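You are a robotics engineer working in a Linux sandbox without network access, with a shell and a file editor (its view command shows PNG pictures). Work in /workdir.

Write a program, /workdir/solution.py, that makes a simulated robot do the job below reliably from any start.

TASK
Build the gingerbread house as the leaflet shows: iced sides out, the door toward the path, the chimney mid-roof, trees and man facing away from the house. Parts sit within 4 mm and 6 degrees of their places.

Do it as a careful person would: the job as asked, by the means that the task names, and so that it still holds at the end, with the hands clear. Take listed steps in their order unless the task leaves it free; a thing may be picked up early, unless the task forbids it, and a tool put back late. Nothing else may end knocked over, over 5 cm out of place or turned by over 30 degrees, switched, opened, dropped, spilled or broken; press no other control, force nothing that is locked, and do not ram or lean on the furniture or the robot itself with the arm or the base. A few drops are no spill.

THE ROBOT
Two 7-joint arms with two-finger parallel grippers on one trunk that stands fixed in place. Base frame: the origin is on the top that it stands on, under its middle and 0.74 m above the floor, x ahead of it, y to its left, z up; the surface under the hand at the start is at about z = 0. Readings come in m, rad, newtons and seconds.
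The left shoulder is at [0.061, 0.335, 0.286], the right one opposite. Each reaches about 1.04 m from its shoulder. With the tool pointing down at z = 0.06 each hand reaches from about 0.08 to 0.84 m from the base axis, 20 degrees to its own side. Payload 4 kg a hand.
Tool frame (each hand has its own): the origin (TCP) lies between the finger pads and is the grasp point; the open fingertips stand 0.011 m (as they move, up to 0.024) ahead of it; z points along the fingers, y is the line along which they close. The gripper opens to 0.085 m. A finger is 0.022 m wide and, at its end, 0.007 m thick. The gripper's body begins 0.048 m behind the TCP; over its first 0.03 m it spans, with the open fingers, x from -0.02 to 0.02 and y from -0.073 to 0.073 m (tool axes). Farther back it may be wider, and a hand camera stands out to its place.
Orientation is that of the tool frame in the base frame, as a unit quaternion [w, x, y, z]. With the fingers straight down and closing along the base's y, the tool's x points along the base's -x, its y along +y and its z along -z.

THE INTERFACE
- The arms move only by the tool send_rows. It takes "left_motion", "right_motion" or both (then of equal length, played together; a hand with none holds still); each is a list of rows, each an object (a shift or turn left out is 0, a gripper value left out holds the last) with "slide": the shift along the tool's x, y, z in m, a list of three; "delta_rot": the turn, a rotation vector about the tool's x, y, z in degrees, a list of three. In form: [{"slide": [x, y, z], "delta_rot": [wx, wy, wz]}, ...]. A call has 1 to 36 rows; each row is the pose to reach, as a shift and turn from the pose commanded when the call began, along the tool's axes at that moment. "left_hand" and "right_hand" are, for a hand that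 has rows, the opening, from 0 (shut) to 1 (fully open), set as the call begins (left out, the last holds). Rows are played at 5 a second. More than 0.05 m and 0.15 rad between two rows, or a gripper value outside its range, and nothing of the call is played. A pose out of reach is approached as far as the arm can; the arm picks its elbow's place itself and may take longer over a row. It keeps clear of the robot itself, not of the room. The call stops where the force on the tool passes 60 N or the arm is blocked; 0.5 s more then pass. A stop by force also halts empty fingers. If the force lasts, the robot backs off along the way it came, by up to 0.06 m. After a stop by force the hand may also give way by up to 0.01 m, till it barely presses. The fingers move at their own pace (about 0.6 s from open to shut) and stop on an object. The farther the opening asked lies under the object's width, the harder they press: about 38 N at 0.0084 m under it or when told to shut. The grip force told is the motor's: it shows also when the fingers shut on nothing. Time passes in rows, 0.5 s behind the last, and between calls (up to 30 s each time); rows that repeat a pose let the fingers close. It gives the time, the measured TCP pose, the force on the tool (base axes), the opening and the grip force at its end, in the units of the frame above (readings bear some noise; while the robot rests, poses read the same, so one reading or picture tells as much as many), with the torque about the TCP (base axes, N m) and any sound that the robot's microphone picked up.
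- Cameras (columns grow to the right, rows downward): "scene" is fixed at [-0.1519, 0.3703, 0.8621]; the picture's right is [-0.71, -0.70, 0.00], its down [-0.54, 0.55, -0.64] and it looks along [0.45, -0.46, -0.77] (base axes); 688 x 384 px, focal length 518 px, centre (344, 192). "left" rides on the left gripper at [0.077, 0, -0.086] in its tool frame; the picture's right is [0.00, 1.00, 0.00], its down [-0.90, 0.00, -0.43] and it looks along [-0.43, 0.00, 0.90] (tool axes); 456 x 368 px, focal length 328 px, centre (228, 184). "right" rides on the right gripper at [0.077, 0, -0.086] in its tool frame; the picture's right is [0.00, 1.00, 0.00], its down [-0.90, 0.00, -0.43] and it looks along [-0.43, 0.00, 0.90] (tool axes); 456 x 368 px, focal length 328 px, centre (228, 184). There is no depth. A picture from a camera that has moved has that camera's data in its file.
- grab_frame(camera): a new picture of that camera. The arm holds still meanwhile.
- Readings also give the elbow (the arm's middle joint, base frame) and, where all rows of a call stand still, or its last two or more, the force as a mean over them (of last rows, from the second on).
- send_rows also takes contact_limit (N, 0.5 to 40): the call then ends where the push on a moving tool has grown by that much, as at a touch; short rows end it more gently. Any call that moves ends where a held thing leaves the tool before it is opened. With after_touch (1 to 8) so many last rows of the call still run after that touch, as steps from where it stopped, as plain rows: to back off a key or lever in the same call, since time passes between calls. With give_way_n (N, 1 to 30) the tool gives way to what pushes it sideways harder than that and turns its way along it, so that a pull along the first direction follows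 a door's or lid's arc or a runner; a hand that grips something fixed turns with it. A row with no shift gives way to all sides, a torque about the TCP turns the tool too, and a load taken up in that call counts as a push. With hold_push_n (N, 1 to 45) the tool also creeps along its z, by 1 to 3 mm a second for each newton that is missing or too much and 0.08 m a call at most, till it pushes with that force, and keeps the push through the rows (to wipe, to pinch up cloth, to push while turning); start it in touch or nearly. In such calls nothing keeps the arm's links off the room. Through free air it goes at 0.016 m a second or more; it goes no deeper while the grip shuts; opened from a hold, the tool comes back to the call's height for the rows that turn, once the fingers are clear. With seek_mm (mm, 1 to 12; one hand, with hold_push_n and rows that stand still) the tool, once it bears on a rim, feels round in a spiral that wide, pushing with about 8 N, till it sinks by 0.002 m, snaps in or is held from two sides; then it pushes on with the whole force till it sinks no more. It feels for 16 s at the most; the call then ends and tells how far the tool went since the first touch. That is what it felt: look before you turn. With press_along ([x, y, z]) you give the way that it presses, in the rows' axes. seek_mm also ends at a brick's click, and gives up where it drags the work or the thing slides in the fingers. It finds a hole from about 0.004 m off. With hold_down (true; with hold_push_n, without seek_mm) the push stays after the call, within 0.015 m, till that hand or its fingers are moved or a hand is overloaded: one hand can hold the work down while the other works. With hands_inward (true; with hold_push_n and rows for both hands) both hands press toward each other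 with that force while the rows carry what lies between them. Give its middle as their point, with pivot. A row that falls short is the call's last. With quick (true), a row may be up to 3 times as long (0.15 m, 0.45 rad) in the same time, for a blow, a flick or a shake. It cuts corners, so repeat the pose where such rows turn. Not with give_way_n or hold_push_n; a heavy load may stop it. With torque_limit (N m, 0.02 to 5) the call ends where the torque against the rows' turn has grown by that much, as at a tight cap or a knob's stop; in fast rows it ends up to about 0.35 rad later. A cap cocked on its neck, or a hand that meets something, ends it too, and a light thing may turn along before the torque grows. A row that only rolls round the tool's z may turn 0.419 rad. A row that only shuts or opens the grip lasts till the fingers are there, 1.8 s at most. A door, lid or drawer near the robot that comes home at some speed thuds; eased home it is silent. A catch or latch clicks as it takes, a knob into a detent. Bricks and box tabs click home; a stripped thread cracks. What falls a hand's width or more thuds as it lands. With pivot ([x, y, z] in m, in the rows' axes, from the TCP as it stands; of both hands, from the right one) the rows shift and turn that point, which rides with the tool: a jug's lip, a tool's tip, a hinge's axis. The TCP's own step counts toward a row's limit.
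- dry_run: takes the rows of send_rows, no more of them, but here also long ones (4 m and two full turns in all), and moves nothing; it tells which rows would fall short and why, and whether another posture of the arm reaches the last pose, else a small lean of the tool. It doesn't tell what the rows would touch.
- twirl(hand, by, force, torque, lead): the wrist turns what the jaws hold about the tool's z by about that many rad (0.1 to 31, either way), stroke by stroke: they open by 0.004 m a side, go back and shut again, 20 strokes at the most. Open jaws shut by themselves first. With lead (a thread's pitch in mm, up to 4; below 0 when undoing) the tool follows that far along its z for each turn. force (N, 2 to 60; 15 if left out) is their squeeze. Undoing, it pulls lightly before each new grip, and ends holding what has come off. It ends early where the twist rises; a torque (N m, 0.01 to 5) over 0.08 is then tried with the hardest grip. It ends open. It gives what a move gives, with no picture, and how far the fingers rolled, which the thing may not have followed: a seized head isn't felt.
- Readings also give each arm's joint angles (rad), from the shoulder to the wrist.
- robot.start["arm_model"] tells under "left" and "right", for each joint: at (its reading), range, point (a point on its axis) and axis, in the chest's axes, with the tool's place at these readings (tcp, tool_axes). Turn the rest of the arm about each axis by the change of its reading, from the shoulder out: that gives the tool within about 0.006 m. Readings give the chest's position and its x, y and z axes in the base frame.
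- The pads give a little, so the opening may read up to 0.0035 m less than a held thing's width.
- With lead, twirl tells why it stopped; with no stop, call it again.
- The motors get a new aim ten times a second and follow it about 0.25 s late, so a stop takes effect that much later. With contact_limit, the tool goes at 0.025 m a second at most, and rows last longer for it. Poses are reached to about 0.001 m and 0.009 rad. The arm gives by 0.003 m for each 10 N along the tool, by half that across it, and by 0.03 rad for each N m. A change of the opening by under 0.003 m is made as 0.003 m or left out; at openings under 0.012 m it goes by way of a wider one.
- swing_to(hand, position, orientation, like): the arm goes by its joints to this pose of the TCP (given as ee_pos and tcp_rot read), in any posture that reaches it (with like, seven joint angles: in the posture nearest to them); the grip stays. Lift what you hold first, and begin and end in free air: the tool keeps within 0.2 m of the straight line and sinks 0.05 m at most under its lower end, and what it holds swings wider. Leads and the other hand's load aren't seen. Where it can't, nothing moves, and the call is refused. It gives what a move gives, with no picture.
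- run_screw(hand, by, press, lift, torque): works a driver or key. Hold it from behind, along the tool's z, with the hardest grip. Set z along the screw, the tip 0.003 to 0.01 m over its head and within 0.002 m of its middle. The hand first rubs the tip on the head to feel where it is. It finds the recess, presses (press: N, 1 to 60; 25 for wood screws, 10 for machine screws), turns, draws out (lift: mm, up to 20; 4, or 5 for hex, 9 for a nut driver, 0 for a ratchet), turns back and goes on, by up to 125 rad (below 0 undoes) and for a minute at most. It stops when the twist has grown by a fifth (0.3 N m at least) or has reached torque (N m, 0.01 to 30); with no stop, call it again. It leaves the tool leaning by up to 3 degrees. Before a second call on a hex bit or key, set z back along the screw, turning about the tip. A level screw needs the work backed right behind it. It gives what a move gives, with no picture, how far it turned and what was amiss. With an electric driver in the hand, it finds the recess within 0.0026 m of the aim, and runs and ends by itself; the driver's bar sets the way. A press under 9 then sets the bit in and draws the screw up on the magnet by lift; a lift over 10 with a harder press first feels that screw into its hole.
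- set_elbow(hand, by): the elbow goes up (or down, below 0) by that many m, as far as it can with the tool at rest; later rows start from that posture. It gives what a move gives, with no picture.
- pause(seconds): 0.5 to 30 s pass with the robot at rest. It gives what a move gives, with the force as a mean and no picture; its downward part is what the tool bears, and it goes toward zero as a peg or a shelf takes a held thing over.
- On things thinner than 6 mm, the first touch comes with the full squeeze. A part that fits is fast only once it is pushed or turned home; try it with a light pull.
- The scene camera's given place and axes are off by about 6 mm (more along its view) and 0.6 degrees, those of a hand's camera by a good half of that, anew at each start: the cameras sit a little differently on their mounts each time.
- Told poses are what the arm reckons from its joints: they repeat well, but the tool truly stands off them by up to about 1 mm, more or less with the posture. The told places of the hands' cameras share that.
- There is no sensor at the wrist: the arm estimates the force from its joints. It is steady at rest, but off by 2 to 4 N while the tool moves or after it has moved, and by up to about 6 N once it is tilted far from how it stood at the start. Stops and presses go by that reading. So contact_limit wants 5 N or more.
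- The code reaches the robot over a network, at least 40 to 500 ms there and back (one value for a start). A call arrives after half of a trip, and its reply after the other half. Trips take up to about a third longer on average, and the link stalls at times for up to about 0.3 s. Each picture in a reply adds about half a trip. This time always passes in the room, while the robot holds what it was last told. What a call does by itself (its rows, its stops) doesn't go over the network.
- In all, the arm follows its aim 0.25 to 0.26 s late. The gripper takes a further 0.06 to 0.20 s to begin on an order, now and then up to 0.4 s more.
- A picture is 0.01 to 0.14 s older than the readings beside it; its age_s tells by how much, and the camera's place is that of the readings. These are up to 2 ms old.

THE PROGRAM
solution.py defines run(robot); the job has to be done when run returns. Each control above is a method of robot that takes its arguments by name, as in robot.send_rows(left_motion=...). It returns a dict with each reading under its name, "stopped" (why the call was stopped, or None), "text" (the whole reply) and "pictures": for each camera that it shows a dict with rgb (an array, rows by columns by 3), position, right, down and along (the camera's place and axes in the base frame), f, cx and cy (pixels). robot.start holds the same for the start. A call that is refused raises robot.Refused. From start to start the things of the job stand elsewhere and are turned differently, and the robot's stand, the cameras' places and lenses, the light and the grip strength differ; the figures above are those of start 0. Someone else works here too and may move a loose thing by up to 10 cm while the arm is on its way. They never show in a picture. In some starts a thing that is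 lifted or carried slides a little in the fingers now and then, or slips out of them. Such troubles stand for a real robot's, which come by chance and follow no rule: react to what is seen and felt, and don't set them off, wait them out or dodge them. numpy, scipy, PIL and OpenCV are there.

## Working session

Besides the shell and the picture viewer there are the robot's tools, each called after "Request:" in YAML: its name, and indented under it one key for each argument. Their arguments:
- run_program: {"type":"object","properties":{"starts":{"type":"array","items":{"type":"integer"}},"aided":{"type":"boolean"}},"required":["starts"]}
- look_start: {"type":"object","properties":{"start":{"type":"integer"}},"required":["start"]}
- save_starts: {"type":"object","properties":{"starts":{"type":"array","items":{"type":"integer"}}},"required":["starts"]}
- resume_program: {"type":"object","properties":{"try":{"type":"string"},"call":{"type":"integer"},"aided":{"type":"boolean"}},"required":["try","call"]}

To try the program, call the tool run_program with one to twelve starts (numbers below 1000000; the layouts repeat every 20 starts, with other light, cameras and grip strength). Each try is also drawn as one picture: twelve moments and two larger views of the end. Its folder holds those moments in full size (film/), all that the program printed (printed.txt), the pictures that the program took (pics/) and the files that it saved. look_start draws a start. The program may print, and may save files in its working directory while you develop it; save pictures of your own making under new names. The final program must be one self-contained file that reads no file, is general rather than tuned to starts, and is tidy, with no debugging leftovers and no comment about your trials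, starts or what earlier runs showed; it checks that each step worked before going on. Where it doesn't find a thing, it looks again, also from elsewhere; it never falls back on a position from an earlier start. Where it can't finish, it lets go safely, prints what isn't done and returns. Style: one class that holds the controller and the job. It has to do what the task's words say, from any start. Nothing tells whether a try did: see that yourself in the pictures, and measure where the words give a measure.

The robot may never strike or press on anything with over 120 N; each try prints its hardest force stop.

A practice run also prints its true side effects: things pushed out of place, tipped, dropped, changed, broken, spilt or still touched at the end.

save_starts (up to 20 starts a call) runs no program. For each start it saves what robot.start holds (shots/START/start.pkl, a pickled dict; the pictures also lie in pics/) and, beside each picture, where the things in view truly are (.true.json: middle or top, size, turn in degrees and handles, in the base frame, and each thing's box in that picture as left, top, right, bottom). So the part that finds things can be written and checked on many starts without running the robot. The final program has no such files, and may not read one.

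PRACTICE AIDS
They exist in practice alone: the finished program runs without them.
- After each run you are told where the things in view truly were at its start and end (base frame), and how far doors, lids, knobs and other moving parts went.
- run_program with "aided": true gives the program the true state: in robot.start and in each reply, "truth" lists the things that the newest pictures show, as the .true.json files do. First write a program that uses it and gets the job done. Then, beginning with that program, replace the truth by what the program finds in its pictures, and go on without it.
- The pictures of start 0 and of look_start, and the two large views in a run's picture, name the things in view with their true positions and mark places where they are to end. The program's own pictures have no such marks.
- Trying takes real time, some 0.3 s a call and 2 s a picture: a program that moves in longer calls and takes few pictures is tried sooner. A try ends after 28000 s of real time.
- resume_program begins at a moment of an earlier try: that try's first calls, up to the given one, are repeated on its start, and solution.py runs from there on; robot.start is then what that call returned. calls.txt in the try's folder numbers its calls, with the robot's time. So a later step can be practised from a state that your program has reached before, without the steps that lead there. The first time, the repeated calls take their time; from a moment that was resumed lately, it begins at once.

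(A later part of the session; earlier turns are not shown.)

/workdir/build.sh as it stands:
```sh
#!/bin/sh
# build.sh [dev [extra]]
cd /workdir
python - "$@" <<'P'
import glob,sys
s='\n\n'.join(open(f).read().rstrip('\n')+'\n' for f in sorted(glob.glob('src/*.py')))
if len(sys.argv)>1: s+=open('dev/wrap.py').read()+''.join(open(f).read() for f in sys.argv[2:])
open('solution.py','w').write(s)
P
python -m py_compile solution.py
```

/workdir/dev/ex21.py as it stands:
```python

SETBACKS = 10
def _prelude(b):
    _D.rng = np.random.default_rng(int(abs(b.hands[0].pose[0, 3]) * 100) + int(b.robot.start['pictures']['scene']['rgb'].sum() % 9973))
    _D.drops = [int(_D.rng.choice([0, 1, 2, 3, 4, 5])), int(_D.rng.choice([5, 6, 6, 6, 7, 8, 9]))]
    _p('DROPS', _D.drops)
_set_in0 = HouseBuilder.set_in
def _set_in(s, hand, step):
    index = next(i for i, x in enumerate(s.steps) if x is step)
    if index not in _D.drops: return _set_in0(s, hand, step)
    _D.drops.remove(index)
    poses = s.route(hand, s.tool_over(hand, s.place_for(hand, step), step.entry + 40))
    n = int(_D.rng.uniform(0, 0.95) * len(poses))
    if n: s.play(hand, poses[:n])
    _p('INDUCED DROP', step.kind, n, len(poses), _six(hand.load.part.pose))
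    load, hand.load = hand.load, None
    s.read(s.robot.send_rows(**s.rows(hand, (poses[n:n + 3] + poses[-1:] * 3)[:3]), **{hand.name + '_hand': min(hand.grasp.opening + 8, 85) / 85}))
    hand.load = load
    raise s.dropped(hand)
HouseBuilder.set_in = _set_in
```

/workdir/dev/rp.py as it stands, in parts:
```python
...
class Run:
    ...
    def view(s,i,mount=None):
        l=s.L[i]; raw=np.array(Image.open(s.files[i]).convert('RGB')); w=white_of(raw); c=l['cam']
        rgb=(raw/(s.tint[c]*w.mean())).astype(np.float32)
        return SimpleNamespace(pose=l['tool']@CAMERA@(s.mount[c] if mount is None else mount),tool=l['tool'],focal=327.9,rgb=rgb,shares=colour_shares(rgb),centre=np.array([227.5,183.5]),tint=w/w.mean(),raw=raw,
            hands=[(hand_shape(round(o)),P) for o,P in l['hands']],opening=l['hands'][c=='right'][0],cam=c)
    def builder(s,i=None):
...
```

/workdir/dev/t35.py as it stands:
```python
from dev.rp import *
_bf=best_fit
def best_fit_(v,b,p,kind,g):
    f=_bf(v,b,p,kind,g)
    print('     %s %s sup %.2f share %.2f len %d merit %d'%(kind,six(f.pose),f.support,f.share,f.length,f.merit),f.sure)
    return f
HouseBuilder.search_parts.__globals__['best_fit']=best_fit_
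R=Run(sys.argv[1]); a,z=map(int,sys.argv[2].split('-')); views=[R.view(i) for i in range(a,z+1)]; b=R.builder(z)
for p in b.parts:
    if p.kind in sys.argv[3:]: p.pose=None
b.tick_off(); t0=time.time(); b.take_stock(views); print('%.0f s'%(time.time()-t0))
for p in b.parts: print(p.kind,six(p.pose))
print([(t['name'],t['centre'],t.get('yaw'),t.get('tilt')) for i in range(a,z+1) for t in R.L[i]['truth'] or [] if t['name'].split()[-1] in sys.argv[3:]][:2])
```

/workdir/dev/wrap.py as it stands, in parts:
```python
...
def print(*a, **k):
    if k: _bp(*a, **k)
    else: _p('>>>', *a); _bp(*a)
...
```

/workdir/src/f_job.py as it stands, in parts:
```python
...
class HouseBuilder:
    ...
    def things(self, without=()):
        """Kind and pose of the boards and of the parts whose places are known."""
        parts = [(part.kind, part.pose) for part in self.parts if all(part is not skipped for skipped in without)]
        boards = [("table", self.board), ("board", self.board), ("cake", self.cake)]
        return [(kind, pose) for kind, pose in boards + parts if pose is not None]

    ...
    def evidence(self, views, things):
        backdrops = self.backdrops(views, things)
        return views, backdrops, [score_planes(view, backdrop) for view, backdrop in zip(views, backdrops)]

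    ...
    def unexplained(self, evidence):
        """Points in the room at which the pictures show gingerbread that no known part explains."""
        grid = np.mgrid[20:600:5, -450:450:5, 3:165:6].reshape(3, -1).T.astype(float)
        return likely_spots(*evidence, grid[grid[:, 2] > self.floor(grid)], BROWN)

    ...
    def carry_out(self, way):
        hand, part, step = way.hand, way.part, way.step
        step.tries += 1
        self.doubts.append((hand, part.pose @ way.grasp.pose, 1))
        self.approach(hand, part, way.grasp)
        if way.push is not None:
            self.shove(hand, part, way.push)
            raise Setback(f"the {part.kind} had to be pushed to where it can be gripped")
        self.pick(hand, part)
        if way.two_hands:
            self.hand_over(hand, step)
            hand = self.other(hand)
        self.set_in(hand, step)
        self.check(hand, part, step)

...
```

```bash
cd /workdir; W=210 ./lg 036_start124 'PLAN chimney|parked|joints|elbow|TEXT|>>>' | awk -F'c' '{split($2,a,"]"); if (a[1]>=320 && a[1]<=345 || a[1]>=455 && a[1]<=480) print}' | head -30;  W=210 ./lg 035_start224 'did not get where' 4
```

```text
[693.3 c320] joints left [241. 183. 277.] -0.04 -0.16 -0.59 2.08 -0.10 1.20 2.19 | 0.67 -0.14 0.00 2.09 -0.00 1.19 2.03
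[696.7 c322] joints left [320. 113. 277.] 0.10 0.16 -0.68 1.83 0.11 1.19 0.76 | 0.69 0.11 0.00 1.84 -0.00 1.19 0.88
[700.0 c324] joints left [445. 227. 277.] -0.03 0.27 -0.37 1.66 0.10 1.23 0.16 | 0.26 0.25 0.00 1.67 -0.00 1.22 0.26
[700.0 c325] PLAN chimney [359.5 -284. 24.5 77.3 -55. -55.] left grasp [0. 18. 31.5 90.7 90.7 -52.4] w 29.4 cost 9.44 
[700.0 c325] parked right -0.67 -0.07 0.01 1.96 0.00 1.25 1.55
[719.9 c329] joints left [297. -306. 103.] 1.45 1.18 0.06 0.65 0.47 1.44 -1.86 | 1.44 1.17 0.00 0.65 0.52 1.45 -1.87
[730.6 c336] TEXT ['left hand out of reach, approached as far as the arm can: row 5 (row 5: the arm would meet the other arm; short by 0.007 m and 0.052 rad)']
[730.6 c336] >>> Looking again: the left hand did not get where it was sent.
[730.6 c336] parked right -0.67 -0.07 0.01 1.96 0.00 1.25 1.55
[732.5 c337] joints left [330. -295. 73.] 1.42 1.18 0.08 0.74 0.46 1.33 -1.84 | 1.39 1.18 0.00 0.72 0.53 1.35 -1.87
[739.5 c340] parked right -0.67 -0.07 0.01 1.96 0.00 1.25 1.55
[746.0 c342] joints left [323. -19. 213.] 0.26 0.43 -0.81 1.80 0.28 0.90 0.41 | 0.84 0.31 0.00 1.82 -0.15 0.88 0.82
[750.1 c344] joints left [334. 71. 184.] 0.61 0.26 -0.31 2.04 0.31 0.76 -1.11 | 0.86 0.24 0.00 2.04 0.19 0.76 -1.00
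[992.4 c456] joints right [311. -29. 184.] 0.29 0.52 -0.70 1.76 0.21 1.08 2.09 | 0.77 0.42 0.00 1.77 -0.14 1.09 2.44
[992.4 c457] parked left -0.41 -0.09 0.26 1.97 0.02 1.25 1.54
[995.2 c458] joints right [241. -183. 277.] 0.04 -0.15 -0.54 2.07 -0.08 1.20 2.16 | 0.67 -0.14 0.00 2.09 0.00 1.19 2.03
[998.7 c460] joints right [320. -113. 277.] 0.16 0.15 -0.61 1.83 0.09 1.19 0.78 | 0.69 0.11 0.00 1.84 0.00 1.19 0.88
[1002.0 c462] joints right [445. -227. 277.] 0.02 0.27 -0.31 1.67 0.08 1.22 0.18 | 0.26 0.25 0.00 1.67 0.00 1.22 0.26
[1002.0 c463] PLAN chimney [357.9 -285.3 24.5 77. -55.5 -55.5] left grasp [0. 19.6 21.2 69.3 -69.3 69.3] w 29.4 cost 11.25 two 
[1010.5 c464] joints right [270. -500. 300.] -0.61 -0.08 0.07 1.96 0.01 1.26 1.55 | -0.69 -0.07 0.00 1.95 0.00 1.26 1.56
[1010.5 c464] parked right -0.61 -0.08 0.07 1.96 0.01 1.26 1.55
[1022.6 c469] joints left [338. -292. 114.] 1.06 1.10 -0.31 0.68 0.28 1.38 1.57 | 1.15 1.09 0.00 0.67 0.00 1.38 1.67
[1038.7 c477] elbow left j3 -0.71 -> -0.38 in 1.8 s [-0.9 0.4 0.2 0.1 -0.1 0.]
[1038.7 c477] joints left [377. -136. 126.] 0.30 0.83 -0.38 1.75 -1.00 0.73 1.67 | 0.32 0.83 -0.35 1.74 -1.01 0.74 1.67
[0.0 c0] SURVEY
[415.8 c1] TEXT ['right hand out of reach, approached as far as the arm can: row 1 (row 1: joint 4 at its end (1 is at the shoulder); short by 0.004 m and 0.0 rad)']
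[423.8 c3] >>> Looking again: the right hand did not get where it was sent.
```

```bash
cd /workdir; sed -i 's/self.doubts.append((hand, part.pose @ way.grasp.pose, 1))/self.doubts.append((hand, part.pose @ way.grasp.pose, step.tries))/' src/f_job.py; ./py dev/t35.py 036_start122 197-215 chimney 2>&1 | grep -v "^\(wall\|roof\|tree\|man\|door\|window\)" | tail -12; sed -n 1,135p src/d_vision.py
```

```text
     chimney [151.11  36.82 -12.51 -17.    22.53 -89.8 ] sup 0.59 share 0.27 len 165 merit 573 True
     chimney [157.13  31.98  -9.32  13.02   9.85  84.97] sup 0.35 share 0.18 len 176 merit 151 False
     chimney [156.12  32.9   -5.38 -12.94  21.73 -90.54] sup 0.60 share 0.19 len 230 merit 454 False
36 s
chimney None
[('gingerbread chimney', [0.287, -0.395, 0.012], -175.0, 90), ('gingerbread chimney', [0.287, -0.395, 0.012], -175.0, 90)]
# ---------------------------------------------------------------- fitting shapes to pictures

# For each colour: log(red / green) and log(green / blue) against white, and their spread.
TINTS = np.array([(.44, .44, .12), (0, 0, .08), (.95, .07, .22), (-.5, .5, .25), (.2, .9, .2),
                  (.3, -.05, .11), (.19, .3, .08), (-.14, -.05, .06)], np.float32)


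def white_of(rgb):
    pixels = rgb.reshape(-1, 3)
    darkest = pixels.min(axis=1)
    return np.median(pixels[darkest >= np.percentile(darkest, 90)], axis=0)


def colour_shares(balanced):
    """How much each pixel looks like each colour: one plane for each."""
    red, green, blue = np.log(cv2.GaussianBlur(balanced, (0, 0), 0.7) + 0.04).transpose(2, 0, 1)
    u, v, spread = TINTS.T[..., None, None]
    shares = (1 + ((red - green - u) ** 2 + (green - blue - v) ** 2) / spread ** 2) ** -3
    shares /= shares.sum(axis=0)
    dark = ((-1.0 - red) / 0.3).clip(0, 1) * shares[WHITE]
    shares[WHITE] -= dark
    return np.concatenate([shares, [dark, 0 * dark]])


def lookup(plane, pixels, *first):
    """What the plane holds at these pixels, or at its border for those outside."""
    columns = np.rint(pixels[..., 0]).astype(int).clip(0, plane.shape[-1] - 1)
    rows = np.rint(pixels[..., 1]).astype(int).clip(0, plane.shape[-2] - 1)
    return plane[(*first, rows, columns)]


def in_picture(view, pixels, margin=0):
    return (np.abs(pixels - view.centre) < view.centre - margin).all(axis=-1)


def match_edges(view, backdrop, shape, pose, reach):
    """Looks up to reach pixels to both sides of the shape's visible edges for the picture's edges."""
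    drawing = draw(copied(backdrop), view, shape, pose)
    seen = inv(view.pose) @ pose
    points = moved(seen, shape.edge_points)
    pixels = project(view, points)
    facing = np.einsum("nkj,nj->nk", shape.edge_normals @ seen[:3, :3].T, points) < 0
    bend = (shape.edge_normals[:, 0] * shape.edge_normals[:, 1]).sum(axis=1)
    crease = facing.all(axis=1) & (bend < 0.7)
    outline = (facing[:, 0] != facing[:, 1]) | (facing.all(axis=1) & (bend > 0.9999))
    way = project(view, points + shape.edge_ways @ seen[:3, :3].T) - pixels
    across = way[:, ::-1] * (1, -1) / (norm(way, axis=1, keepdims=True) + 1e-9)
    gap = across * np.where(crease, 2.5, 1.5)[:, None]
    before, after = lookup(drawing.value, pixels - gap), lookup(drawing.value, pixels + gap)
    farthest = lookup(cv2.erode(drawing.near, np.ones((3, 3))), pixels)
    hand = lookup(cv2.dilate(np.uint8(drawing.value == BLACK), np.ones((5, 5))), pixels)
    use = ((outline | (crease & (before == after))) & (farthest * (points[:, 2] - 1.5) < 1) & (hand == 0)
           & (points[:, 2] > 20) & in_picture(view, pixels, 4))
    if not use.any():
        return None
    pixels, across, before, after = pixels[use], across[use], before[use, None], after[use, None]
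    steps = np.arange(-reach - 2, reach + 3)
    line = (pixels[:, None] + across[:, None] * steps[:, None]).astype(np.float32)
    rgb = cv2.remap(view.rgb, line, None, cv2.INTER_LINEAR, borderMode=cv2.BORDER_REPLICATE)
    contrast = norm(rgb[:, 2:] - rgb[:, :-2], axis=2)
    own = lookup(view.shares, line, before)
    lead = own - lookup(view.shares, line, after)
    change = ((lead[:, :-4] + lead[:, 1:-3] - lead[:, 3:-1] - lead[:, 4:]) / 2).clip(0, 1)
    shading = 0.3 * np.minimum(own[:, :-4], own[:, 4:]) * (np.abs(steps[2:-2]) < 4)
    best = (np.maximum(change, shading) * contrast[:, 1:-1] / (1 + (steps[2:-2] / reach) ** 2)).argmax(axis=1)
    rows = np.arange(len(best))
    low, peak, high = (contrast[rows, best + i] for i in range(3))
    fraction = ((high - low) / (2 * np.maximum(2 * peak - low - high, 1e-4))).clip(-1, 1)
    good = np.where(change[rows, best] > 0.4, 1, 0.4 * (shading[rows, best] > 0.12)) * (peak > 0.04)
    return SimpleNamespace(points=shape.edge_points[use], across=across, alike=(before == after)[:, 0], good=good,
                           found=pixels + across * (best - reach + fraction)[:, None],
                           weight=np.minimum(norm(way[use], axis=1) * shape.edge_lengths[use], 4) / 4)


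def edge_misses(view, match, pose):
    """By how many pixels the edges miss, and how that changes with the pose, the camera's pose and the thickness."""
    seen = inv(view.pose) @ pose
    points = moved(seen, match.points)
    misses = ((match.found - project(view, points)) * match.across).sum(axis=1)
    slope = np.c_[match.across, -(match.across * points[:, :2]).sum(axis=1) / points[:, 2]] * view.focal / points[:, 2:]
    own = slope @ seen[:3, :3]
    return misses, np.c_[own, np.radians(np.cross(match.points, own)), -slope, -np.radians(np.cross(points, slope)),
                         own[:, 1] * match.points[:, 1]]


def fit(views, backdrops, shape, pose, spread, reaches=(8, 5, 3, 2), mount=(0,) * 6, mount_spread=(1e-4,) * 6,
        squeeze=(0.0, 1e-4)):
    """Moves the shape till its edges lie on the pictures' edges.

    spread is how far the six numbers of the pose may be off. mount is a guess at the six numbers by which the
    camera is off on its mount. squeeze is the shape's change of size along its y, and its spread. In the result,
    support is the share of the outline that the pictures bear out, and length how much of it they show.
    """
    start, squash, cameras = pose, squeeze[0], [view.pose for view in views]
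    views = [altered(view, pose=view.pose @ nudge(mount)) for view in views]
    stiffness = np.r_[spread, mount_spread, squeeze[1]] ** -2.0
    support = length = 0.0
    for reach in reaches:
        pairs = [(view, match_edges(view, backdrop, shape, pose * (1, 1 + squash, 1, 1), reach))
                 for view, backdrop in zip(views, backdrops)]
        pairs = [pair for pair in pairs if pair[1]]
        if not pairs:
            break
        good, alike, weight = (np.concatenate([vars(match)[name] for _, match in pairs])
                               for name in ("good", "alike", "weight"))
        for tolerance in (reach, reach / 2, reach / 3):
            misses, slopes = map(np.concatenate, zip(*(edge_misses(view, match, pose * (1, 1 + squash, 1, 1))
                                                       for view, match in pairs)))
            trusted = slopes.T * good * weight / (1 + (misses / tolerance) ** 2) ** 2 / max(tolerance, 1.5) ** 2
            strayed = np.r_[offset(start, pose), mount, squash - squeeze[0]]
            step = np.linalg.solve(trusted @ slopes + np.diag(stiffness), trusted @ misses - stiffness * strayed)
            pose, mount, squash = pose @ nudge(step[:6]), mount + step[6:12], squash + step[12]
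            for view, camera in zip(views, cameras):
                view.pose = camera @ nudge(mount)
        length = weight[~alike].sum()
        borne = good * weight * (np.abs(misses) < 1.5)
        support = borne[~alike].sum() / (length + 1)
        support += 0.5 * (borne[alike].sum() - 0.2 * weight[alike].sum()) / (weight.sum() + 1)
    return SimpleNamespace(pose=pose, mount=nudge(mount), squash=squash, support=support, length=length)


# ---------------------------------------------------------------- finding things anywhere

# What a spot of a thing's colour (row) scores on a pixel of each colour (column).
SCORES = np.array([[1, -1, -.3, -.3, -.3, -1, -.2, -1, -.1], [-.3, .5, -.3, -.3, 0, -.5, .3, -1, 0],
                   [-1.5, -1, 3, -1, -1, 0, -1, -1, 0], [-1, -1, -1, 1.5, -.5, -1, -.3, -.7, 0],
                   [-1.5, -.5, -1, -1, 3, -1, 1, -1, 0], [-1, -1, 0, -1, -1, 5, -1, -1, 0],
                   [0, -1, -1, -1, 0, -1, 1, -1, 0], [0, -1, 0, 0, 0, -1, -.5, 1, 0]], np.float32)
LYING = [turn(x=90), turn(x=-90)]
RESTING = {"roof": [turn(x=-90), turn(x=-90), turn(x=68), turn(x=110)], "cake": [turn()], "board": [turn()],
           "chimney": [turn()] + SIDES}
BOARDS = ("cake", "board")


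def score_planes(view, backdrop=None):
```

```bash
cd /workdir; sed -n 135,250p src/d_vision.py; cat > dev/t38.py <<'E'
from dev.rp import *
R=Run('036_start122'); views=[R.view(i) for i in range(197,216)]; b=R.builder(215)
ev=b.evidence(views,b.things()); s=b.unexplained(ev); print(len(s))
from scipy.cluster.hierarchy import fclusterdata
c=fclusterdata(s,12,'distance',method='single')
for k in np.unique(c): print((c==k).sum(), s[c==k].mean(0), s[c==k].min(0), s[c==k].max(0))
E
./py dev/t38.py | sort -rn | head
```

```text
def score_planes(view, backdrop=None):
    """For each colour of a thing, what it scores where.

    A part's colours give nothing where the backdrop explains them, and little beyond the table, where there is wood.
    """
    planes = np.tensordot(SCORES, view.shares[:UNKNOWN], 1)
    if backdrop:
        baked = [BROWN, RED, GREEN, YELLOW]
        explained = cv2.dilate(np.uint8(np.isin(backdrop.value, baked)), np.ones((3, 3)))
        planes[baked] = np.minimum(planes[baked], np.where(explained, 0, np.where(backdrop.value == UNKNOWN, 0.3, 3)))
    return planes


def agreement(views, backdrops, planes, shape, poses, count=2000):
    """For each pose: how many mm^2 of the shape the pictures' colours speak for, and how many they show."""
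    spots, areas = [], []
    for colour in np.unique(shape.skin_colours):
        those = np.flatnonzero(shape.skin_colours == colour)
        wanted = min(int(count * (0.1 + len(those) / len(shape.skin))), len(those))
        some = those[np.int_((np.arange(wanted) + np.arange(wanted) * 0.618 % 1) * len(those) / wanted)]
        spots.append(some)
        areas.append(shape.skin_areas[some] * len(those) / len(some))
    spots, areas = np.concatenate(spots), np.concatenate(areas)
    skin, normals, colours = shape.skin[spots], shape.skin_normals[spots], shape.skin_colours[spots]
    gain, shown = np.zeros(len(poses)), np.zeros(len(poses))
    for view, backdrop, plane in zip(views, backdrops, planes):
        seen = inv(view.pose) @ poses
        points = skin @ seen[:, :3, :3].transpose(0, 2, 1) + seen[:, None, :3, 3]
        eye = -np.einsum("nij,ni->nj", seen[:, :3, :3], seen[:, :3, 3])
        facing = ((eye @ normals.T - (skin * normals).sum(axis=1)) / norm(eye - shape.middle, axis=1)[:, None]).clip(0)
        pixels = project(view, points)
        clear = in_picture(view, pixels) & (lookup(backdrop.near, pixels) * (points[..., 2] - 3) < 1)
        weight = areas * facing * clear * (points[..., 2] > 20)
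        gain += (weight * lookup(plane, pixels, colours)).sum(axis=1)
        shown += weight.sum(axis=1)
    return gain, shown


def likely_spots(views, backdrops, planes, grid, colour):
    """The points of the grid that have that colour, unexplained, in the pictures that show them."""
    votes = np.zeros(len(grid))
    for view, backdrop, plane in zip(views, backdrops, planes):
        points = moved(inv(view.pose), grid)
        pixels = project(view, points)
        shown = in_picture(view, pixels) & (lookup(backdrop.near, pixels) * points[:, 2] < 1) & (points[:, 2] > 20)
        fresh = lookup(cv2.blur(np.float32(plane[colour] > 0.4), (7, 7)), pixels) > 0.25
        empty = lookup(cv2.dilate(plane[colour], np.ones((7, 7))), pixels) < -0.5
        votes += shown * (fresh - 2.0 * empty)
    return grid[votes >= min(2, len(views))]


def seek(views, backdrops, planes, kind, colour, spots, ground, rng):
    """Rough poses of that kind of thing with that colour at the spots, the best first.

    Many random poses are rated and the best of them bettered step by step. ground gives the height under points.
    """
    if not len(spots):
        return []
    shape, count, level = shape_of(kind), 4000, kind in BOARDS
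    feet = shape.corners[np.unique((shape.corners @ rng.normal(size=(3, 200))).argmax(axis=0))]

    def rated(rotations, middles, resting, samples):
        poses = np.tile(np.eye(4), (len(middles), 1, 1))
        poses[:, :3, :3], poses[:, :3, 3] = rotations, middles - rotations @ shape.middle
        under = feet @ rotations.transpose(0, 2, 1) + poses[:, None, :3, 3]
        sunk = (ground(under) - under[..., 2]).max(axis=1)
        poses[:, 2, 3] += np.where(resting, sunk, np.maximum(sunk - 2, 0))
        return poses, agreement(views, backdrops, planes, shape, poses, samples)[0]

    usual = np.array(RESTING.get(kind, [turn(), turn()] + LYING))[:, :3, :3]
    rotations = (Rotation.from_rotvec(np.outer(rng.uniform(0, 2 * np.pi, count), (0, 0, 1))).as_matrix()
                 @ usual[rng.integers(len(usual), size=count)])
    resting = level | (rng.random(count) < 0.7)
    rotations = np.where(resting[:, None, None], rotations, Rotation.from_quat(rng.normal(size=(count, 4))).as_matrix())
    arms = shape.middle - rng.choice(shape.skin[shape.skin_colours == colour], count)
    poses, gains = rated(rotations, rng.choice(spots, count) + np.einsum("nij,nj->ni", rotations, arms), resting, 130)
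    swing = 70 / max(norm(feet - shape.middle, axis=1).max(), 45)
    for size, kept, samples in np.geomspace((14, 150, 130), (1.2, 12, 450), 14):
        kept, brood = int(kept), 800 // int(kept)
        parents = np.repeat(poses[np.argsort(-gains)[:kept]], brood, axis=0)
        steps = rng.normal(size=(len(parents), 6)) * size * rng.uniform(0.3, 1, (len(parents), 1))
        steps[level | (rng.random(len(steps)) < 0.5), 2:5] = steps[::brood] = 0
        turned = Rotation.from_rotvec(swing * steps[:, 3:], degrees=True).as_matrix() @ parents[:, :3, :3]
        middles = parents[:, :3, :3] @ shape.middle + parents[:, :3, 3] + steps[:, :3]
        children, marks = rated(turned, middles, level, samples)
        best = marks.reshape(kept, brood).argmax(axis=1) + np.arange(kept) * brood
        poses, gains = children[best], marks[best]
    distinct = []
    for pose in poses[np.argsort(-gains)]:
        if all(norm(offset(pose, other)) > 12 for other in distinct):
            distinct.append(pose)
    return distinct[:4]


def look_alikes(kind, pose):
    """The pose and those in which the thing fills much the same room."""
    middle = shape_of(kind).middle * (0, 0, 1)
    turns = [turn(), turn(z=180)]
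    if kind in ("wall", "roof", "man"):
        turns += [turn(x=180), turn(y=180)]
    if kind == "chimney":
        turns = [side @ spin for side, spin in product(SIDES, (turn(), turn(z=90)))]
    if kind == "cake":
        turns += [turn(z=90), turn(z=-90)]
    return [pose @ shift(*middle) @ change @ shift(*-middle) for change in turns]


def rated_fit(views, backdrops, planes, kind, guess, spread, reaches=(8, 5, 3, 2)):
    """A fit, with the share of its colours that the pictures bear out and its merit among rival fits."""
    found = fit(views, backdrops, shape_of(kind), guess, spread, reaches)
    gain, shown = (x[0] for x in agreement(views, backdrops, planes, shape_of(kind), found.pose[None]))
    found.kind, found.share, found.merit = kind, gain / (shown + 1), gain * found.support ** 2 if gain > 0 else gain
    found.sure = found.support > 0.55 and found.share > (0.1 if found.support > 0.8 else 0.2) and found.length > 12
    return found


239
57 [ 245.18 -118.25   26.47] [ 240. -135.   15.] [ 250. -100.   45.]
46 [231.41 215.22  27.65] [225. 180.  15.] [240. 245.  51.]
31 [182.9  92.9  17.9] [180.  60.  15.] [185. 120.  27.]
25 [ 244.4  -188.8    25.56] [ 240. -205.   15.] [ 250. -165.   45.]
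23 [358.26 209.78  26.22] [350. 190.  15.] [365. 235.  33.]
16 [427.5  207.81  24.  ] [420. 200.  15.] [430. 215.  39.]
11 [425.45 231.36  23.18] [420. 225.  15.] [430. 235.  33.]
11 [298.64 183.18  23.18] [295. 180.  15.] [300. 190.  33.]
4 [295.   206.25  27.  ] [295. 200.  21.] [295. 210.  33.]
```

```bash
cd /workdir; python dev/fake.py 2>&1 | tail -2; ./build.sh dev dev/ex21.py
```

```text
The gingerbread house is built.
```

Request:
run_program:
  starts: [141,143,145,146,149,150,153,156]
  aided: true

```text
start 141: the program ran to its end; ended at 1185 s after 506 calls; force stops 0; side effects: none; picture: runs/041_start141/film.png
truly, at the start (base frame, m): cake board middle [0.299, 0.028, 0.022], turned -93.0 degrees; gingerbread wall middle [0.22, 0.223, 0.044], turned -93.0 degrees; gingerbread wall middle [0.28, 0.219, 0.044], turned -93.0 degrees; gingerbread door gable middle [0.345, 0.22, 0.062], turned -93.0 degrees; gingerbread window gable middle [0.415, 0.216, 0.062], turned -93.0 degrees; gingerbread roof middle [0.282, -0.151, 0.023], turned 107.0 degrees; gingerbread roof middle [0.392, -0.168, 0.023], turned -93.0 degrees; gingerbread chimney middle [0.398, -0.294, 0.033], turned 57.0 degrees; gingerbread tree middle [0.216, -0.112, 0.045], turned -93.0 degrees; gingerbread man middle [0.212, -0.179, 0.042], turned -93.0 degrees; gingerbread tree middle [0.208, -0.247, 0.045], turned -93.0 degrees; leaflet middle [0.602, -0.139, 0.133], turned -92.0 degrees; yellow t-shirt middle [0.624, 0.186, 0.035], its own corners (two of the hem, then the upper outer ends) [[0.648, 0.126, 0.001], [0.601, 0.177, 0.001], [0.635, 0.292, 0.001], [0.663, 0.21, 0.001]], the middle of its top edge [0.645, 0.202, 0.077], 17% lying open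; parts board middle [0.304, 0.028, 0.011], turned -93.0 degrees
truly, at the end (base frame, m): cake board middle [0.299, 0.028, 0.022], turned -93.0 degrees; gingerbread wall middle [0.329, -0.003, 0.06], turned -1.0 degrees; gingerbread wall middle [0.327, 0.068, 0.051], turned -180.0 degrees; gingerbread door gable middle [0.247, 0.024, 0.051], turned -88.0 degrees; gingerbread window gable middle [0.415, 0.216, 0.062], turned -93.0 degrees; gingerbread roof middle [0.282, -0.151, 0.023], turned 107.0 degrees; gingerbread roof middle [0.392, -0.168, 0.023], turned -93.0 degrees; gingerbread chimney middle [0.398, -0.294, 0.033], turned 57.0 degrees; gingerbread tree middle [0.216, -0.112, 0.045], turned -93.0 degrees; gingerbread man middle [0.212, -0.179, 0.042], turned -93.0 degrees; gingerbread tree middle [0.208, -0.247, 0.045], turned -93.0 degrees
Looking again: the door gable slipped out of the left hand.
Looking again: the wall does not go into its place.
Looking again: the wall is not in its place.
Looking again: the cake board is not to be made out.
Looking again: the cake board is not to be made out.
Looking again: the cake board is not to be made out.
Looking again: the cake board is not to be made out.
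Looking again: the cake board is not to be made out.
Looking again: the cake board is not to be made out.
Looking again: the cake board is not to be made out.
Not in place: wall, wall, door gable, window gable, roof, roof, chimney, tree, tree, man.

start 143: the program ran to its end; ended at 932 s after 435 calls; force stops 0; side effects: none; picture: runs/041_start143/film.png
truly, at the start (base frame, m): cake board middle [0.326, 0.035, 0.022], turned -91.0 degrees; gingerbread wall middle [0.241, 0.227, 0.044], turned -91.0 degrees; gingerbread wall middle [0.301, 0.225, 0.044], turned -91.0 degrees; gingerbread door gable middle [0.366, 0.229, 0.062], turned -91.0 degrees; gingerbread window gable middle [0.436, 0.227, 0.062], turned -91.0 degrees; gingerbread roof middle [0.325, -0.155, 0.023], turned -91.0 degrees; gingerbread roof middle [0.425, -0.158, 0.023], turned -91.0 degrees; gingerbread tree middle [0.248, -0.108, 0.045], turned -91.0 degrees; gingerbread man middle [0.246, -0.175, 0.042], turned -91.0 degrees; gingerbread tree middle [0.244, -0.243, 0.045], turned -91.0 degrees; leaflet middle [0.6, -0.175, 0.133], turned -90.0 degrees; yellow t-shirt middle [0.624, 0.186, 0.035], its own corners (two of the hem, then the upper outer ends) [[0.648, 0.126, 0.001], [0.601, 0.177, 0.001], [0.635, 0.292, 0.001], [0.663, 0.21, 0.001]], the middle of its top edge [0.645, 0.202, 0.077], 17% lying open; parts board middle [0.331, 0.035, 0.011], turned -91.0 degrees
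truly, at the end (base frame, m): cake board middle [0.327, 0.035, 0.022], turned -91.0 degrees; gingerbread wall middle [0.355, -0.004, 0.054], turned -1.0 degrees; gingerbread wall middle [0.357, 0.072, 0.054], turned 179.0 degrees; gingerbread door gable middle [0.317, 0.035, 0.072], turned -91.0 degrees; gingerbread window gable middle [0.397, 0.033, 0.072], turned 89.0 degrees; gingerbread roof middle [0.357, 0.07, 0.107], turned 179.0 degrees; gingerbread roof middle [0.354, -0.001, 0.107], turned -1.0 degrees; gingerbread chimney middle [0.354, 0.034, 0.138], turned 89.0 degrees; gingerbread tree middle [0.276, 0.108, 0.055], turned -91.0 degrees; gingerbread man middle [0.244, 0.006, 0.052], turned -92.0 degrees; gingerbread tree middle [0.273, -0.035, 0.055], turned -91.0 degrees
Looking again: the roof slipped out of the right hand.
Looking again: the chimney slipped out of the right hand.
Looking again: the chimney is not where it was.
The gingerbread house is built.

start 145: the program ran to its end; ended at 862 s after 439 calls; force stops 0; side effects: none; picture: runs/041_start145/film.png
truly, at the start (base frame, m): cake board middle [0.326, 0.006, 0.022], turned -91.0 degrees; gingerbread wall middle [0.24, 0.197, 0.044], turned -91.0 degrees; gingerbread wall middle [0.3, 0.196, 0.044], turned -91.0 degrees; gingerbread door gable middle [0.365, 0.2, 0.062], turned -91.0 degrees; gingerbread window gable middle [0.435, 0.198, 0.062], turned -91.0 degrees; gingerbread roof middle [0.326, -0.185, 0.023], turned -91.0 degrees; gingerbread roof middle [0.426, -0.187, 0.023], turned -91.0 degrees; gingerbread chimney middle [0.284, -0.305, 0.033], turned 61.0 degrees; gingerbread tree middle [0.248, -0.138, 0.045], turned -91.0 degrees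; gingerbread man middle [0.247, -0.205, 0.042], turned -91.0 degrees; gingerbread tree middle [0.246, -0.273, 0.045], turned -91.0 degrees; leaflet middle [0.6, -0.175, 0.133], turned -90.0 degrees; yellow t-shirt middle [0.624, 0.186, 0.035], its own corners (two of the hem, then the upper outer ends) [[0.648, 0.126, 0.001], [0.601, 0.177, 0.001], [0.635, 0.292, 0.001], [0.663, 0.21, 0.001]], the middle of its top edge [0.645, 0.202, 0.077], 17% lying open; parts board middle [0.331, 0.005, 0.011], turned -91.0 degrees
truly, at the end (base frame, m): cake board middle [0.326, 0.005, 0.022], turned -91.0 degrees; gingerbread wall middle [0.357, 0.043, 0.054], turned 179.0 degrees; gingerbread wall middle [0.356, -0.033, 0.054], turned -1.0 degrees; gingerbread door gable middle [0.317, 0.007, 0.072], turned -91.0 degrees; gingerbread window gable middle [0.396, 0.005, 0.072], turned 89.0 degrees; gingerbread roof middle [0.357, 0.041, 0.107], turned 179.0 degrees; gingerbread roof middle [0.356, -0.03, 0.107], turned -1.0 degrees; gingerbread chimney middle [0.356, 0.006, 0.138], turned 89.0 degrees; gingerbread tree middle [0.276, 0.079, 0.055], turned -91.0 degrees; gingerbread man middle [0.244, -0.024, 0.052], turned -91.0 degrees; gingerbread tree middle [0.272, -0.065, 0.055], turned -91.0 degrees
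Looking again: the door gable slipped out of the left hand.
Looking again: the right hand got no hold on the roof.
Looking again: the chimney slipped out of the left hand.
The gingerbread house is built.

start 146: the program ran to its end; ended at 955 s after 395 calls; force stops 0; side effects: none; picture: runs/041_start146/film.png
truly, at the start (base frame, m): cake board middle [0.319, 0.002, 0.022], turned -90.0 degrees; gingerbread wall middle [0.23, 0.192, 0.044], turned -90.0 degrees; gingerbread wall middle [0.29, 0.192, 0.044], turned -90.0 degrees; gingerbread door gable middle [0.355, 0.197, 0.062], turned -90.0 degrees; gingerbread window gable middle [0.425, 0.196, 0.062], turned -90.0 degrees; gingerbread roof middle [0.322, -0.188, 0.023], turned -90.0 degrees; gingerbread roof middle [0.422, -0.189, 0.023], turned -90.0 degrees; gingerbread chimney middle [0.438, -0.299, 0.033], turned 62.0 degrees; gingerbread tree middle [0.243, -0.143, 0.045], turned -90.0 degrees; gingerbread man middle [0.243, -0.21, 0.042], turned -90.0 degrees; gingerbread tree middle [0.242, -0.278, 0.045], turned -90.0 degrees; leaflet middle [0.595, -0.157, 0.133], turned -88.0 degrees; yellow t-shirt middle [0.624, 0.186, 0.035], its own corners (two of the hem, then the upper outer ends) [[0.648, 0.126, 0.001], [0.601, 0.177, 0.001], [0.635, 0.292, 0.001], [0.663, 0.211, 0.001]], the middle of its top edge [0.645, 0.202, 0.077], 17% lying open; parts board middle [0.324, 0.002, 0.011], turned -90.0 degrees
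truly, at the end (base frame, m): cake board middle [0.319, 0.002, 0.022], turned -90.0 degrees; gingerbread wall middle [0.349, 0.039, 0.054], turned -180.0 degrees; gingerbread wall middle [0.349, -0.036, 0.054], turned 0.0 degrees; gingerbread door gable middle [0.309, 0.001, 0.072], turned -90.0 degrees; gingerbread window gable middle [0.389, 0.002, 0.072], turned 90.0 degrees; gingerbread roof middle [0.35, 0.037, 0.107], turned -180.0 degrees; gingerbread roof middle [0.35, -0.034, 0.107], turned 0.0 degrees; gingerbread chimney middle [0.35, 0.001, 0.138], turned -90.0 degrees; gingerbread tree middle [0.267, 0.073, 0.055], turned -90.0 degrees; gingerbread man middle [0.237, -0.029, 0.052], turned -90.0 degrees; gingerbread tree middle [0.266, -0.069, 0.055], turned -90.0 degrees
Looking again: the window gable slipped out of the left hand.
Looking again: the chimney slipped out of the right hand.
The gingerbread house is built.

start 149: the program ran to its end; ended at 1085 s after 534 calls; force stops 0; side effects: none; picture: runs/041_start149/film.png
truly, at the start (base frame, m): cake board middle [0.319, 0.013, 0.022], turned -89.0 degrees; gingerbread wall middle [0.227, 0.203, 0.044], turned -89.0 degrees; gingerbread wall middle [0.287, 0.203, 0.044], turned -89.0 degrees; gingerbread door gable middle [0.352, 0.209, 0.062], turned -89.0 degrees; gingerbread window gable middle [0.422, 0.209, 0.062], turned -89.0 degrees; gingerbread roof middle [0.325, -0.176, 0.023], turned -89.0 degrees; gingerbread roof middle [0.425, -0.176, 0.023], turned -89.0 degrees; gingerbread tree middle [0.245, -0.132, 0.045], turned -89.0 degrees; gingerbread man middle [0.246, -0.199, 0.042], turned -89.0 degrees; leaflet middle [0.6, -0.175, 0.133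], turned -90.0 degrees; yellow t-shirt middle [0.624, 0.186, 0.035], its own corners (two of the hem, then the upper outer ends) [[0.648, 0.126, 0.001], [0.601, 0.177, 0.001], [0.635, 0.292, 0.001], [0.663, 0.21, 0.001]], the middle of its top edge [0.645, 0.202, 0.077], 17% lying open; parts board middle [0.324, 0.014, 0.011], turned -89.0 degrees
truly, at the end (base frame, m): cake board middle [0.319, 0.014, 0.022], turned -90.0 degrees; gingerbread wall middle [0.349, 0.053, 0.054], turned -180.0 degrees; gingerbread wall middle [0.349, -0.023, 0.054], turned 0.0 degrees; gingerbread door gable middle [0.309, 0.015, 0.072], turned -90.0 degrees; gingerbread window gable middle [0.389, 0.015, 0.072], turned 90.0 degrees; gingerbread roof middle [0.35, 0.051, 0.107], turned -180.0 degrees; gingerbread roof middle [0.349, -0.02, 0.107], turned 0.0 degrees; gingerbread chimney middle [0.35, 0.015, 0.138], turned 90.0 degrees; gingerbread tree middle [0.267, 0.086, 0.055], turned -89.0 degrees; gingerbread man middle [0.237, -0.015, 0.052], turned -90.0 degrees; gingerbread tree middle [0.267, -0.057, 0.055], turned -90.0 degrees
Looking again: the wall slipped out of the right hand.
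Looking again: the chimney slipped out of the left hand.
Looking again: the tree slipped out of the right hand.
Looking again: the tree had to be pushed to where it can be gripped.
Looking again: the tree slipped out of the left hand.
The gingerbread house is built.

start 150: the program ran to its end; ended at 957 s after 416 calls; force stops 0; side effects: none; picture: runs/041_start150/film.png
truly, at the start (base frame, m): cake board middle [0.32, 0.003, 0.022], turned -90.0 degrees; gingerbread wall middle [0.231, 0.193, 0.044], turned -90.0 degrees; gingerbread wall middle [0.291, 0.193, 0.044], turned -90.0 degrees; gingerbread door gable middle [0.356, 0.198, 0.062], turned -90.0 degrees; gingerbread window gable middle [0.426, 0.197, 0.062], turned -90.0 degrees; gingerbread roof middle [0.32, -0.174, 0.023], turned 97.0 degrees; gingerbread roof middle [0.423, -0.188, 0.023], turned -90.0 degrees; gingerbread chimney middle [0.41, -0.299, 0.033], turned -172.0 degrees; gingerbread tree middle [0.244, -0.142, 0.045], turned -90.0 degrees; gingerbread man middle [0.244, -0.209, 0.042], turned -90.0 degrees; gingerbread tree middle [0.244, -0.277, 0.045], turned -90.0 degrees; leaflet middle [0.6, -0.175, 0.133], turned -90.0 degrees; yellow t-shirt middle [0.624, 0.186, 0.035], its own corners (two of the hem, then the upper outer ends) [[0.648, 0.126, 0.001], [0.601, 0.177, 0.001], [0.635, 0.292, 0.001], [0.663, 0.21, 0.001]], the middle of its top edge [0.645, 0.202, 0.077], 17% lying open; parts board middle [0.325, 0.003, 0.011], turned -90.0 degrees
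truly, at the end (base frame, m): cake board middle [0.32, 0.003, 0.022], turned -90.0 degrees; gingerbread wall middle [0.351, 0.041, 0.054], turned -180.0 degrees; gingerbread door gable middle [0.311, 0.003, 0.072], turned -91.0 degrees; gingerbread window gable middle [0.447, -0.013, 0.024], turned -1.0 degrees; gingerbread roof middle [0.423, -0.188, 0.023], turned -90.0 degrees; gingerbread chimney middle [0.41, -0.299, 0.033], turned -172.0 degrees; gingerbread tree middle [0.269, 0.076, 0.055], turned -90.0 degrees
Looking again: the window gable slipped out of the left hand.
Looking again: the man sits badly in the hand.
Not in place: window gable, roof, roof, chimney.

start 153: the program ran to its end; ended at 816 s after 413 calls; force stops 0; side effects: none; picture: runs/041_start153/film.png
truly, at the start (base frame, m): cake board middle [0.321, 0.018, 0.022], turned -88.0 degrees; gingerbread wall middle [0.225, 0.205, 0.044], turned -88.0 degrees; gingerbread wall middle [0.285, 0.207, 0.044], turned -88.0 degrees; gingerbread door gable middle [0.35, 0.214, 0.062], turned -88.0 degrees; gingerbread window gable middle [0.42, 0.216, 0.062], turned -88.0 degrees; gingerbread roof middle [0.334, -0.163, 0.023], turned 80.0 degrees; gingerbread roof middle [0.431, -0.169, 0.023], turned -88.0 degrees; gingerbread chimney middle [0.411, -0.299, 0.033], turned -123.0 degrees; gingerbread tree middle [0.251, -0.129, 0.045], turned -88.0 degrees; gingerbread man middle [0.253, -0.196, 0.042], turned -88.0 degrees; gingerbread tree middle [0.255, -0.264, 0.045], turned -88.0 degrees; leaflet middle [0.6, -0.175, 0.133], turned -90.0 degrees; yellow t-shirt middle [0.624, 0.186, 0.035], its own corners (two of the hem, then the upper outer ends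) [[0.648, 0.126, 0.001], [0.601, 0.177, 0.001], [0.635, 0.292, 0.001], [0.663, 0.21, 0.001]], the middle of its top edge [0.645, 0.202, 0.077], 17% lying open; parts board middle [0.326, 0.018, 0.011], turned -88.0 degrees
truly, at the end (base frame, m): cake board middle [0.321, 0.018, 0.022], turned -88.0 degrees; gingerbread wall middle [0.35, 0.057, 0.054], turned -178.0 degrees; gingerbread wall middle [0.352, -0.019, 0.054], turned 2.0 degrees; gingerbread door gable middle [0.311, 0.018, 0.072], turned -88.0 degrees; gingerbread window gable middle [0.391, 0.02, 0.072], turned 92.0 degrees; gingerbread roof middle [0.35, 0.055, 0.107], turned -178.0 degrees; gingerbread roof middle [0.353, -0.016, 0.107], turned 2.0 degrees; gingerbread chimney middle [0.351, 0.019, 0.138], turned 92.0 degrees; gingerbread tree middle [0.267, 0.089, 0.055], turned -88.0 degrees; gingerbread man middle [0.24, -0.014, 0.052], turned -88.0 degrees; gingerbread tree middle [0.272, -0.055, 0.055], turned -88.0 degrees
Looking again: the roof slipped out of the left hand.
Looking again: the tree slipped out of the left hand.
The gingerbread house is built.

start 156: the program ran to its end; ended at 870 s after 431 calls; force stops 0; side effects: none; picture: runs/041_start156/film.png
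truly, at the start (base frame, m): cake board middle [0.307, 0.032, 0.022], turned -93.0 degrees; gingerbread wall middle [0.288, 0.224, 0.044], turned -93.0 degrees; gingerbread door gable middle [0.353, 0.225, 0.062], turned -93.0 degrees; gingerbread window gable middle [0.423, 0.221, 0.062], turned -93.0 degrees; gingerbread roof middle [0.301, -0.158, 0.023], turned -93.0 degrees; gingerbread roof middle [0.4, -0.163, 0.023], turned -93.0 degrees; gingerbread chimney middle [0.402, -0.296, 0.033], turned 42.0 degrees; gingerbread tree middle [0.224, -0.108, 0.045], turned -93.0 degrees; gingerbread man middle [0.22, -0.175, 0.042], turned -93.0 degrees; gingerbread tree middle [0.217, -0.243, 0.045], turned -93.0 degrees; leaflet middle [0.6, -0.17, 0.133], turned -92.0 degrees; yellow t-shirt middle [0.624, 0.186, 0.035], its own corners (two of the hem, then the upper outer ends) [[0.648, 0.126, 0.001], [0.601, 0.177, 0.001], [0.635, 0.292, 0.001], [0.663, 0.211, 0.001]], the middle of its top edge [0.645, 0.202, 0.077], 17% lying open; parts board middle [0.312, 0.032, 0.011], turned -93.0 degrees
truly, at the end (base frame, m): cake board middle [0.307, 0.032, 0.022], turned -93.0 degrees; gingerbread wall middle [0.34, 0.068, 0.054], turned 177.0 degrees; gingerbread wall middle [0.336, -0.008, 0.054], turned -3.0 degrees; gingerbread door gable middle [0.298, 0.032, 0.072], turned -93.0 degrees; gingerbread window gable middle [0.378, 0.028, 0.072], turned 87.0 degrees; gingerbread roof middle [0.339, 0.066, 0.107], turned 177.0 degrees; gingerbread roof middle [0.336, -0.005, 0.107], turned -3.0 degrees; gingerbread chimney middle [0.337, 0.03, 0.138], turned -93.0 degrees; gingerbread tree middle [0.26, 0.107, 0.055], turned -93.0 degrees; gingerbread man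 middle [0.224, 0.008, 0.052], turned -94.0 degrees; gingerbread tree middle [0.251, -0.036, 0.055], turned -93.0 degrees
Looking again: the window gable slipped out of the left hand.
Looking again: the chimney slipped out of the right hand.
Looking again: the tree is not where it was.
The gingerbread house is built.
```

```bash
cd /workdir; W=170 ./lg 041_start141 'PLAN|>>>|INDUCED|calibrate|part (wall|door)' | sed -n 6,40p; echo; W=170 ./lg 041_start150 '>>>.*man' 4;  W=170 ./lg 041_start150 'PLAN|part window' | tail -9
```

```text
[66.8 c33] PLAN wall [219.6 222.9 11.4 -0. 0.1 -93.6] right grasp [0. 0. 46.9 0. 180. 0.] w 5.8 cost 1.22 
[143.8 c59] PLAN wall [279.5 219.1 11.8 -0.1 -0.1 -93.5] right grasp [0. 0. 53.9 0. 180. 0.] w 5.8 cost 0.70 
[186.8 c83] PLAN door gable [344.8 220. 11.5 -0.1 -0.1 -93.6] left grasp [0. 0. 83.8 0. 180. 0.] w 5.8 cost 0.23 
[215.1 c97] INDUCED DROP door gable 8 10 [312.9 66.5 114.6 0.3 0.2 -93.5]
[216.4 c98] >>> Looking again: the door gable slipped out of the left hand.
[241.8 c109] calibrate left True sup 0.78 [1.1 -1.4 5.8 0.4 -0.2 0.1] ERR [-1.4 -0.6 0.] yaw -93.6/-93.0 tilt 0
[274.6 c125] calibrate right True sup 0.78 [2.1 -4.3 -3.2 0.3 0.1 -0.2] ERR [-0.1 -0.5 0.] yaw -93.4/-93.0 tilt 0
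[284.0 c131] part wall [330.1 62.9 22.1 0.4 20.2 175.5] ERR [-0.6 -0. -0.5] yaw 176.6/177.0 tilt 13
[284.0 c131] part wall [326.2 -11.7 22.3 13.2 -0.8 -3.3] ERR [-0.5 -0.8 -0.3] yaw -3.3/-3.0 tilt 13
[284.0 c131] part door gable [300.2 47.8 67.5 25.7 24.4 -91.] ERR [-1.3 -0.4 -0.2] yaw -93.7/-94.0 tilt 32
[284.0 c131] PLAN wall [326.2 -11.7 22.3 13.2 -0.8 -3.3] right grasp [0. 0. 53.9 180. 0. 0.] w 5.8 cost 0.75 
[392.8 c190] >>> Looking again: the wall does not go into its place.
[436.5 c205] calibrate right False sup 0.55 [2.1 -4.3 -3.2 0.3 0.1 -0.2] ERR [0.1 -0.3 0.] yaw -93.4/-93.0 tilt 0
[479.8 c223] calibrate right False sup 0.55 [2.1 -4.3 -3.2 0.3 0.1 -0.2] ERR [-1.8 0. 0.] yaw -93.4/-93.0 tilt 0
[509.6 c236] calibrate right True sup 0.55 [2.1 -4.3 -3.2 0.3 0.1 -0.2] ERR [-0.2 -0.1 0.] yaw -93.4/-93.0 tilt 0
[543.6 c251] calibrate left True sup 0.55 [1.1 -1.4 5.8 0.4 -0.2 0.1] ERR [-1.3 -0.2 0.] yaw -93.6/-93.0 tilt 0
[556.2 c257] part wall [316.6 -23.1 32.7 98.9 4.7 6.8] ERR [-0.5 -0.7 -0.1] yaw 7.1/7.0 tilt 99
[556.2 c257] part wall [327.3 79. 27.2 -8.3 -49.9 170.1] ERR [-0.9 -0.8 -0.7] yaw 176.1/176.0 tilt 33
[556.2 c257] part door gable [293. 25.1 43.4 76.3 -44.1 -87.] ERR [-0.3 -0. -1.1] yaw -87.9/-88.0 tilt 78
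[556.2 c257] PLAN wall [316.6 -23.1 32.7 98.9 4.7 6.8] right grasp [21. 18.4 31.2 90. 0. 0.] w 62.4 cost 16.53 two 
[691.6 c310] >>> Looking again: the wall is not in its place.
[707.5 c318] calibrate left False sup 0.53 [1.1 -1.4 5.8 0.4 -0.2 0.1] ERR [-1.6 -0.7 0.] yaw -93.5/-93.0 tilt 0
[729.6 c327] calibrate left False sup 0.54 [1.1 -1.4 5.8 0.4 -0.2 0.1] ERR [-1.2 0.9 0.] yaw -93.6/-93.0 tilt 0
[751.5 c336] calibrate left False sup 0.54 [1.1 -1.4 5.8 0.4 -0.2 0.1] ERR [-1.3 0.8 0.] yaw -93.7/-93.0 tilt 0
[751.5 c336] >>> Looking again: the cake board is not to be made out.
[771.3 c343] calibrate left False sup 0.55 [1.1 -1.4 5.8 0.4 -0.2 0.1] ERR [-1.3 0.8 0.] yaw -93.7/-93.0 tilt 0
[793.5 c352] calibrate left False sup 0.54 [1.1 -1.4 5.8 0.4 -0.2 0.1] ERR [-1.3 1. 0.] yaw -93.6/-93.0 tilt 0
[837.1 c370] calibrate left False sup 0.55 [1.1 -1.4 5.8 0.4 -0.2 0.1] ERR [-2.6 0.2 0.] yaw -93.5/-93.0 tilt 0
[837.1 c370] >>> Looking again: the cake board is not to be made out.
[856.2 c377] calibrate left False sup 0.54 [1.1 -1.4 5.8 0.4 -0.2 0.1] ERR [-2.6 0.2 0.] yaw -93.5/-93.0 tilt 0
[878.1 c386] calibrate left False sup 0.54 [1.1 -1.4 5.8 0.4 -0.2 0.1] ERR [-1.4 0.8 0.] yaw -93.6/-93.0 tilt 0
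[921.9 c404] calibrate left False sup 0.54 [1.1 -1.4 5.8 0.4 -0.2 0.1] ERR [-2.4 0.4 0.] yaw -93.5/-93.0 tilt 0
[921.9 c404] >>> Looking again: the cake board is not to be made out.
[941.2 c411] calibrate left False sup 0.53 [1.1 -1.4 5.8 0.4 -0.2 0.1] ERR [-2.4 0.4 0.] yaw -93.5/-93.0 tilt 0
[963.0 c420] calibrate left False sup 0.54 [1.1 -1.4 5.8 0.4 -0.2 0.1] ERR [-1.1 1.1 0.] yaw -93.7/-93.0 tilt 0

[641.6 c281] refit L94 man [0. -0. 0. -0. 0. 0.5] sup 0.69 share 0.71 len 43 ERR [0.2 -0.2 0.] yaw -90.5/-90.0 tilt 0
[641.6 c281] close man [244.2 -209.2 12. -0. 0. -90.5] ERR [0.2 -0.2 0.] yaw -90.5/-90.0 tilt 0
[648.0 c283] fingers left ask 4.5 w 6.1 F 4.9
[651.6 c287] held L96 man [-0.6 0. 0.4 0. -0.5 0.] [0. 0. 0.] sup 0.32 0.32 w 5.5 ERR [1. -0.8 -0.6] yaw -90.4/-90.0 tilt 0
[651.6 c287] >>> Looking again: the man sits badly in the hand.
[617.2 c273] PLAN none window gable
[617.2 c273] PLAN man [243.9 -208.9 12. -0.7 0.9 -90.5] left grasp [0. 0. 44.5 180. 0. 0.] w 5.8 cost 0.60 
[725.0 c322] part window gable [447.7 36. 21.5 86.8 10.2 -11.1] ERR [0.5 -0.8 -0.1] yaw -0.9/-1.0 tilt 87
[725.0 c322] PLAN none window gable
[725.0 c322] PLAN man [243.7 -208.5 11.6 -0.7 0.4 -90.8] left grasp [0. 0. 44.5 0. 180. 0.] w 5.8 cost 0.65 
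[851.0 c378] part window gable [447.9 36. 21.3 86.8 10.1 -11.1] ERR [0.6 -0.7 -0.3] yaw -1.0/-1.0 tilt 87
[851.0 c378] PLAN none window gable
[940.0 c414] part window gable [447.8 36. 21.1 86.8 10.1 -11.3] ERR [0.5 -0.7 -0.5] yaw -1.1/-1.0 tilt 87
[940.0 c414] PLAN none window gable
```

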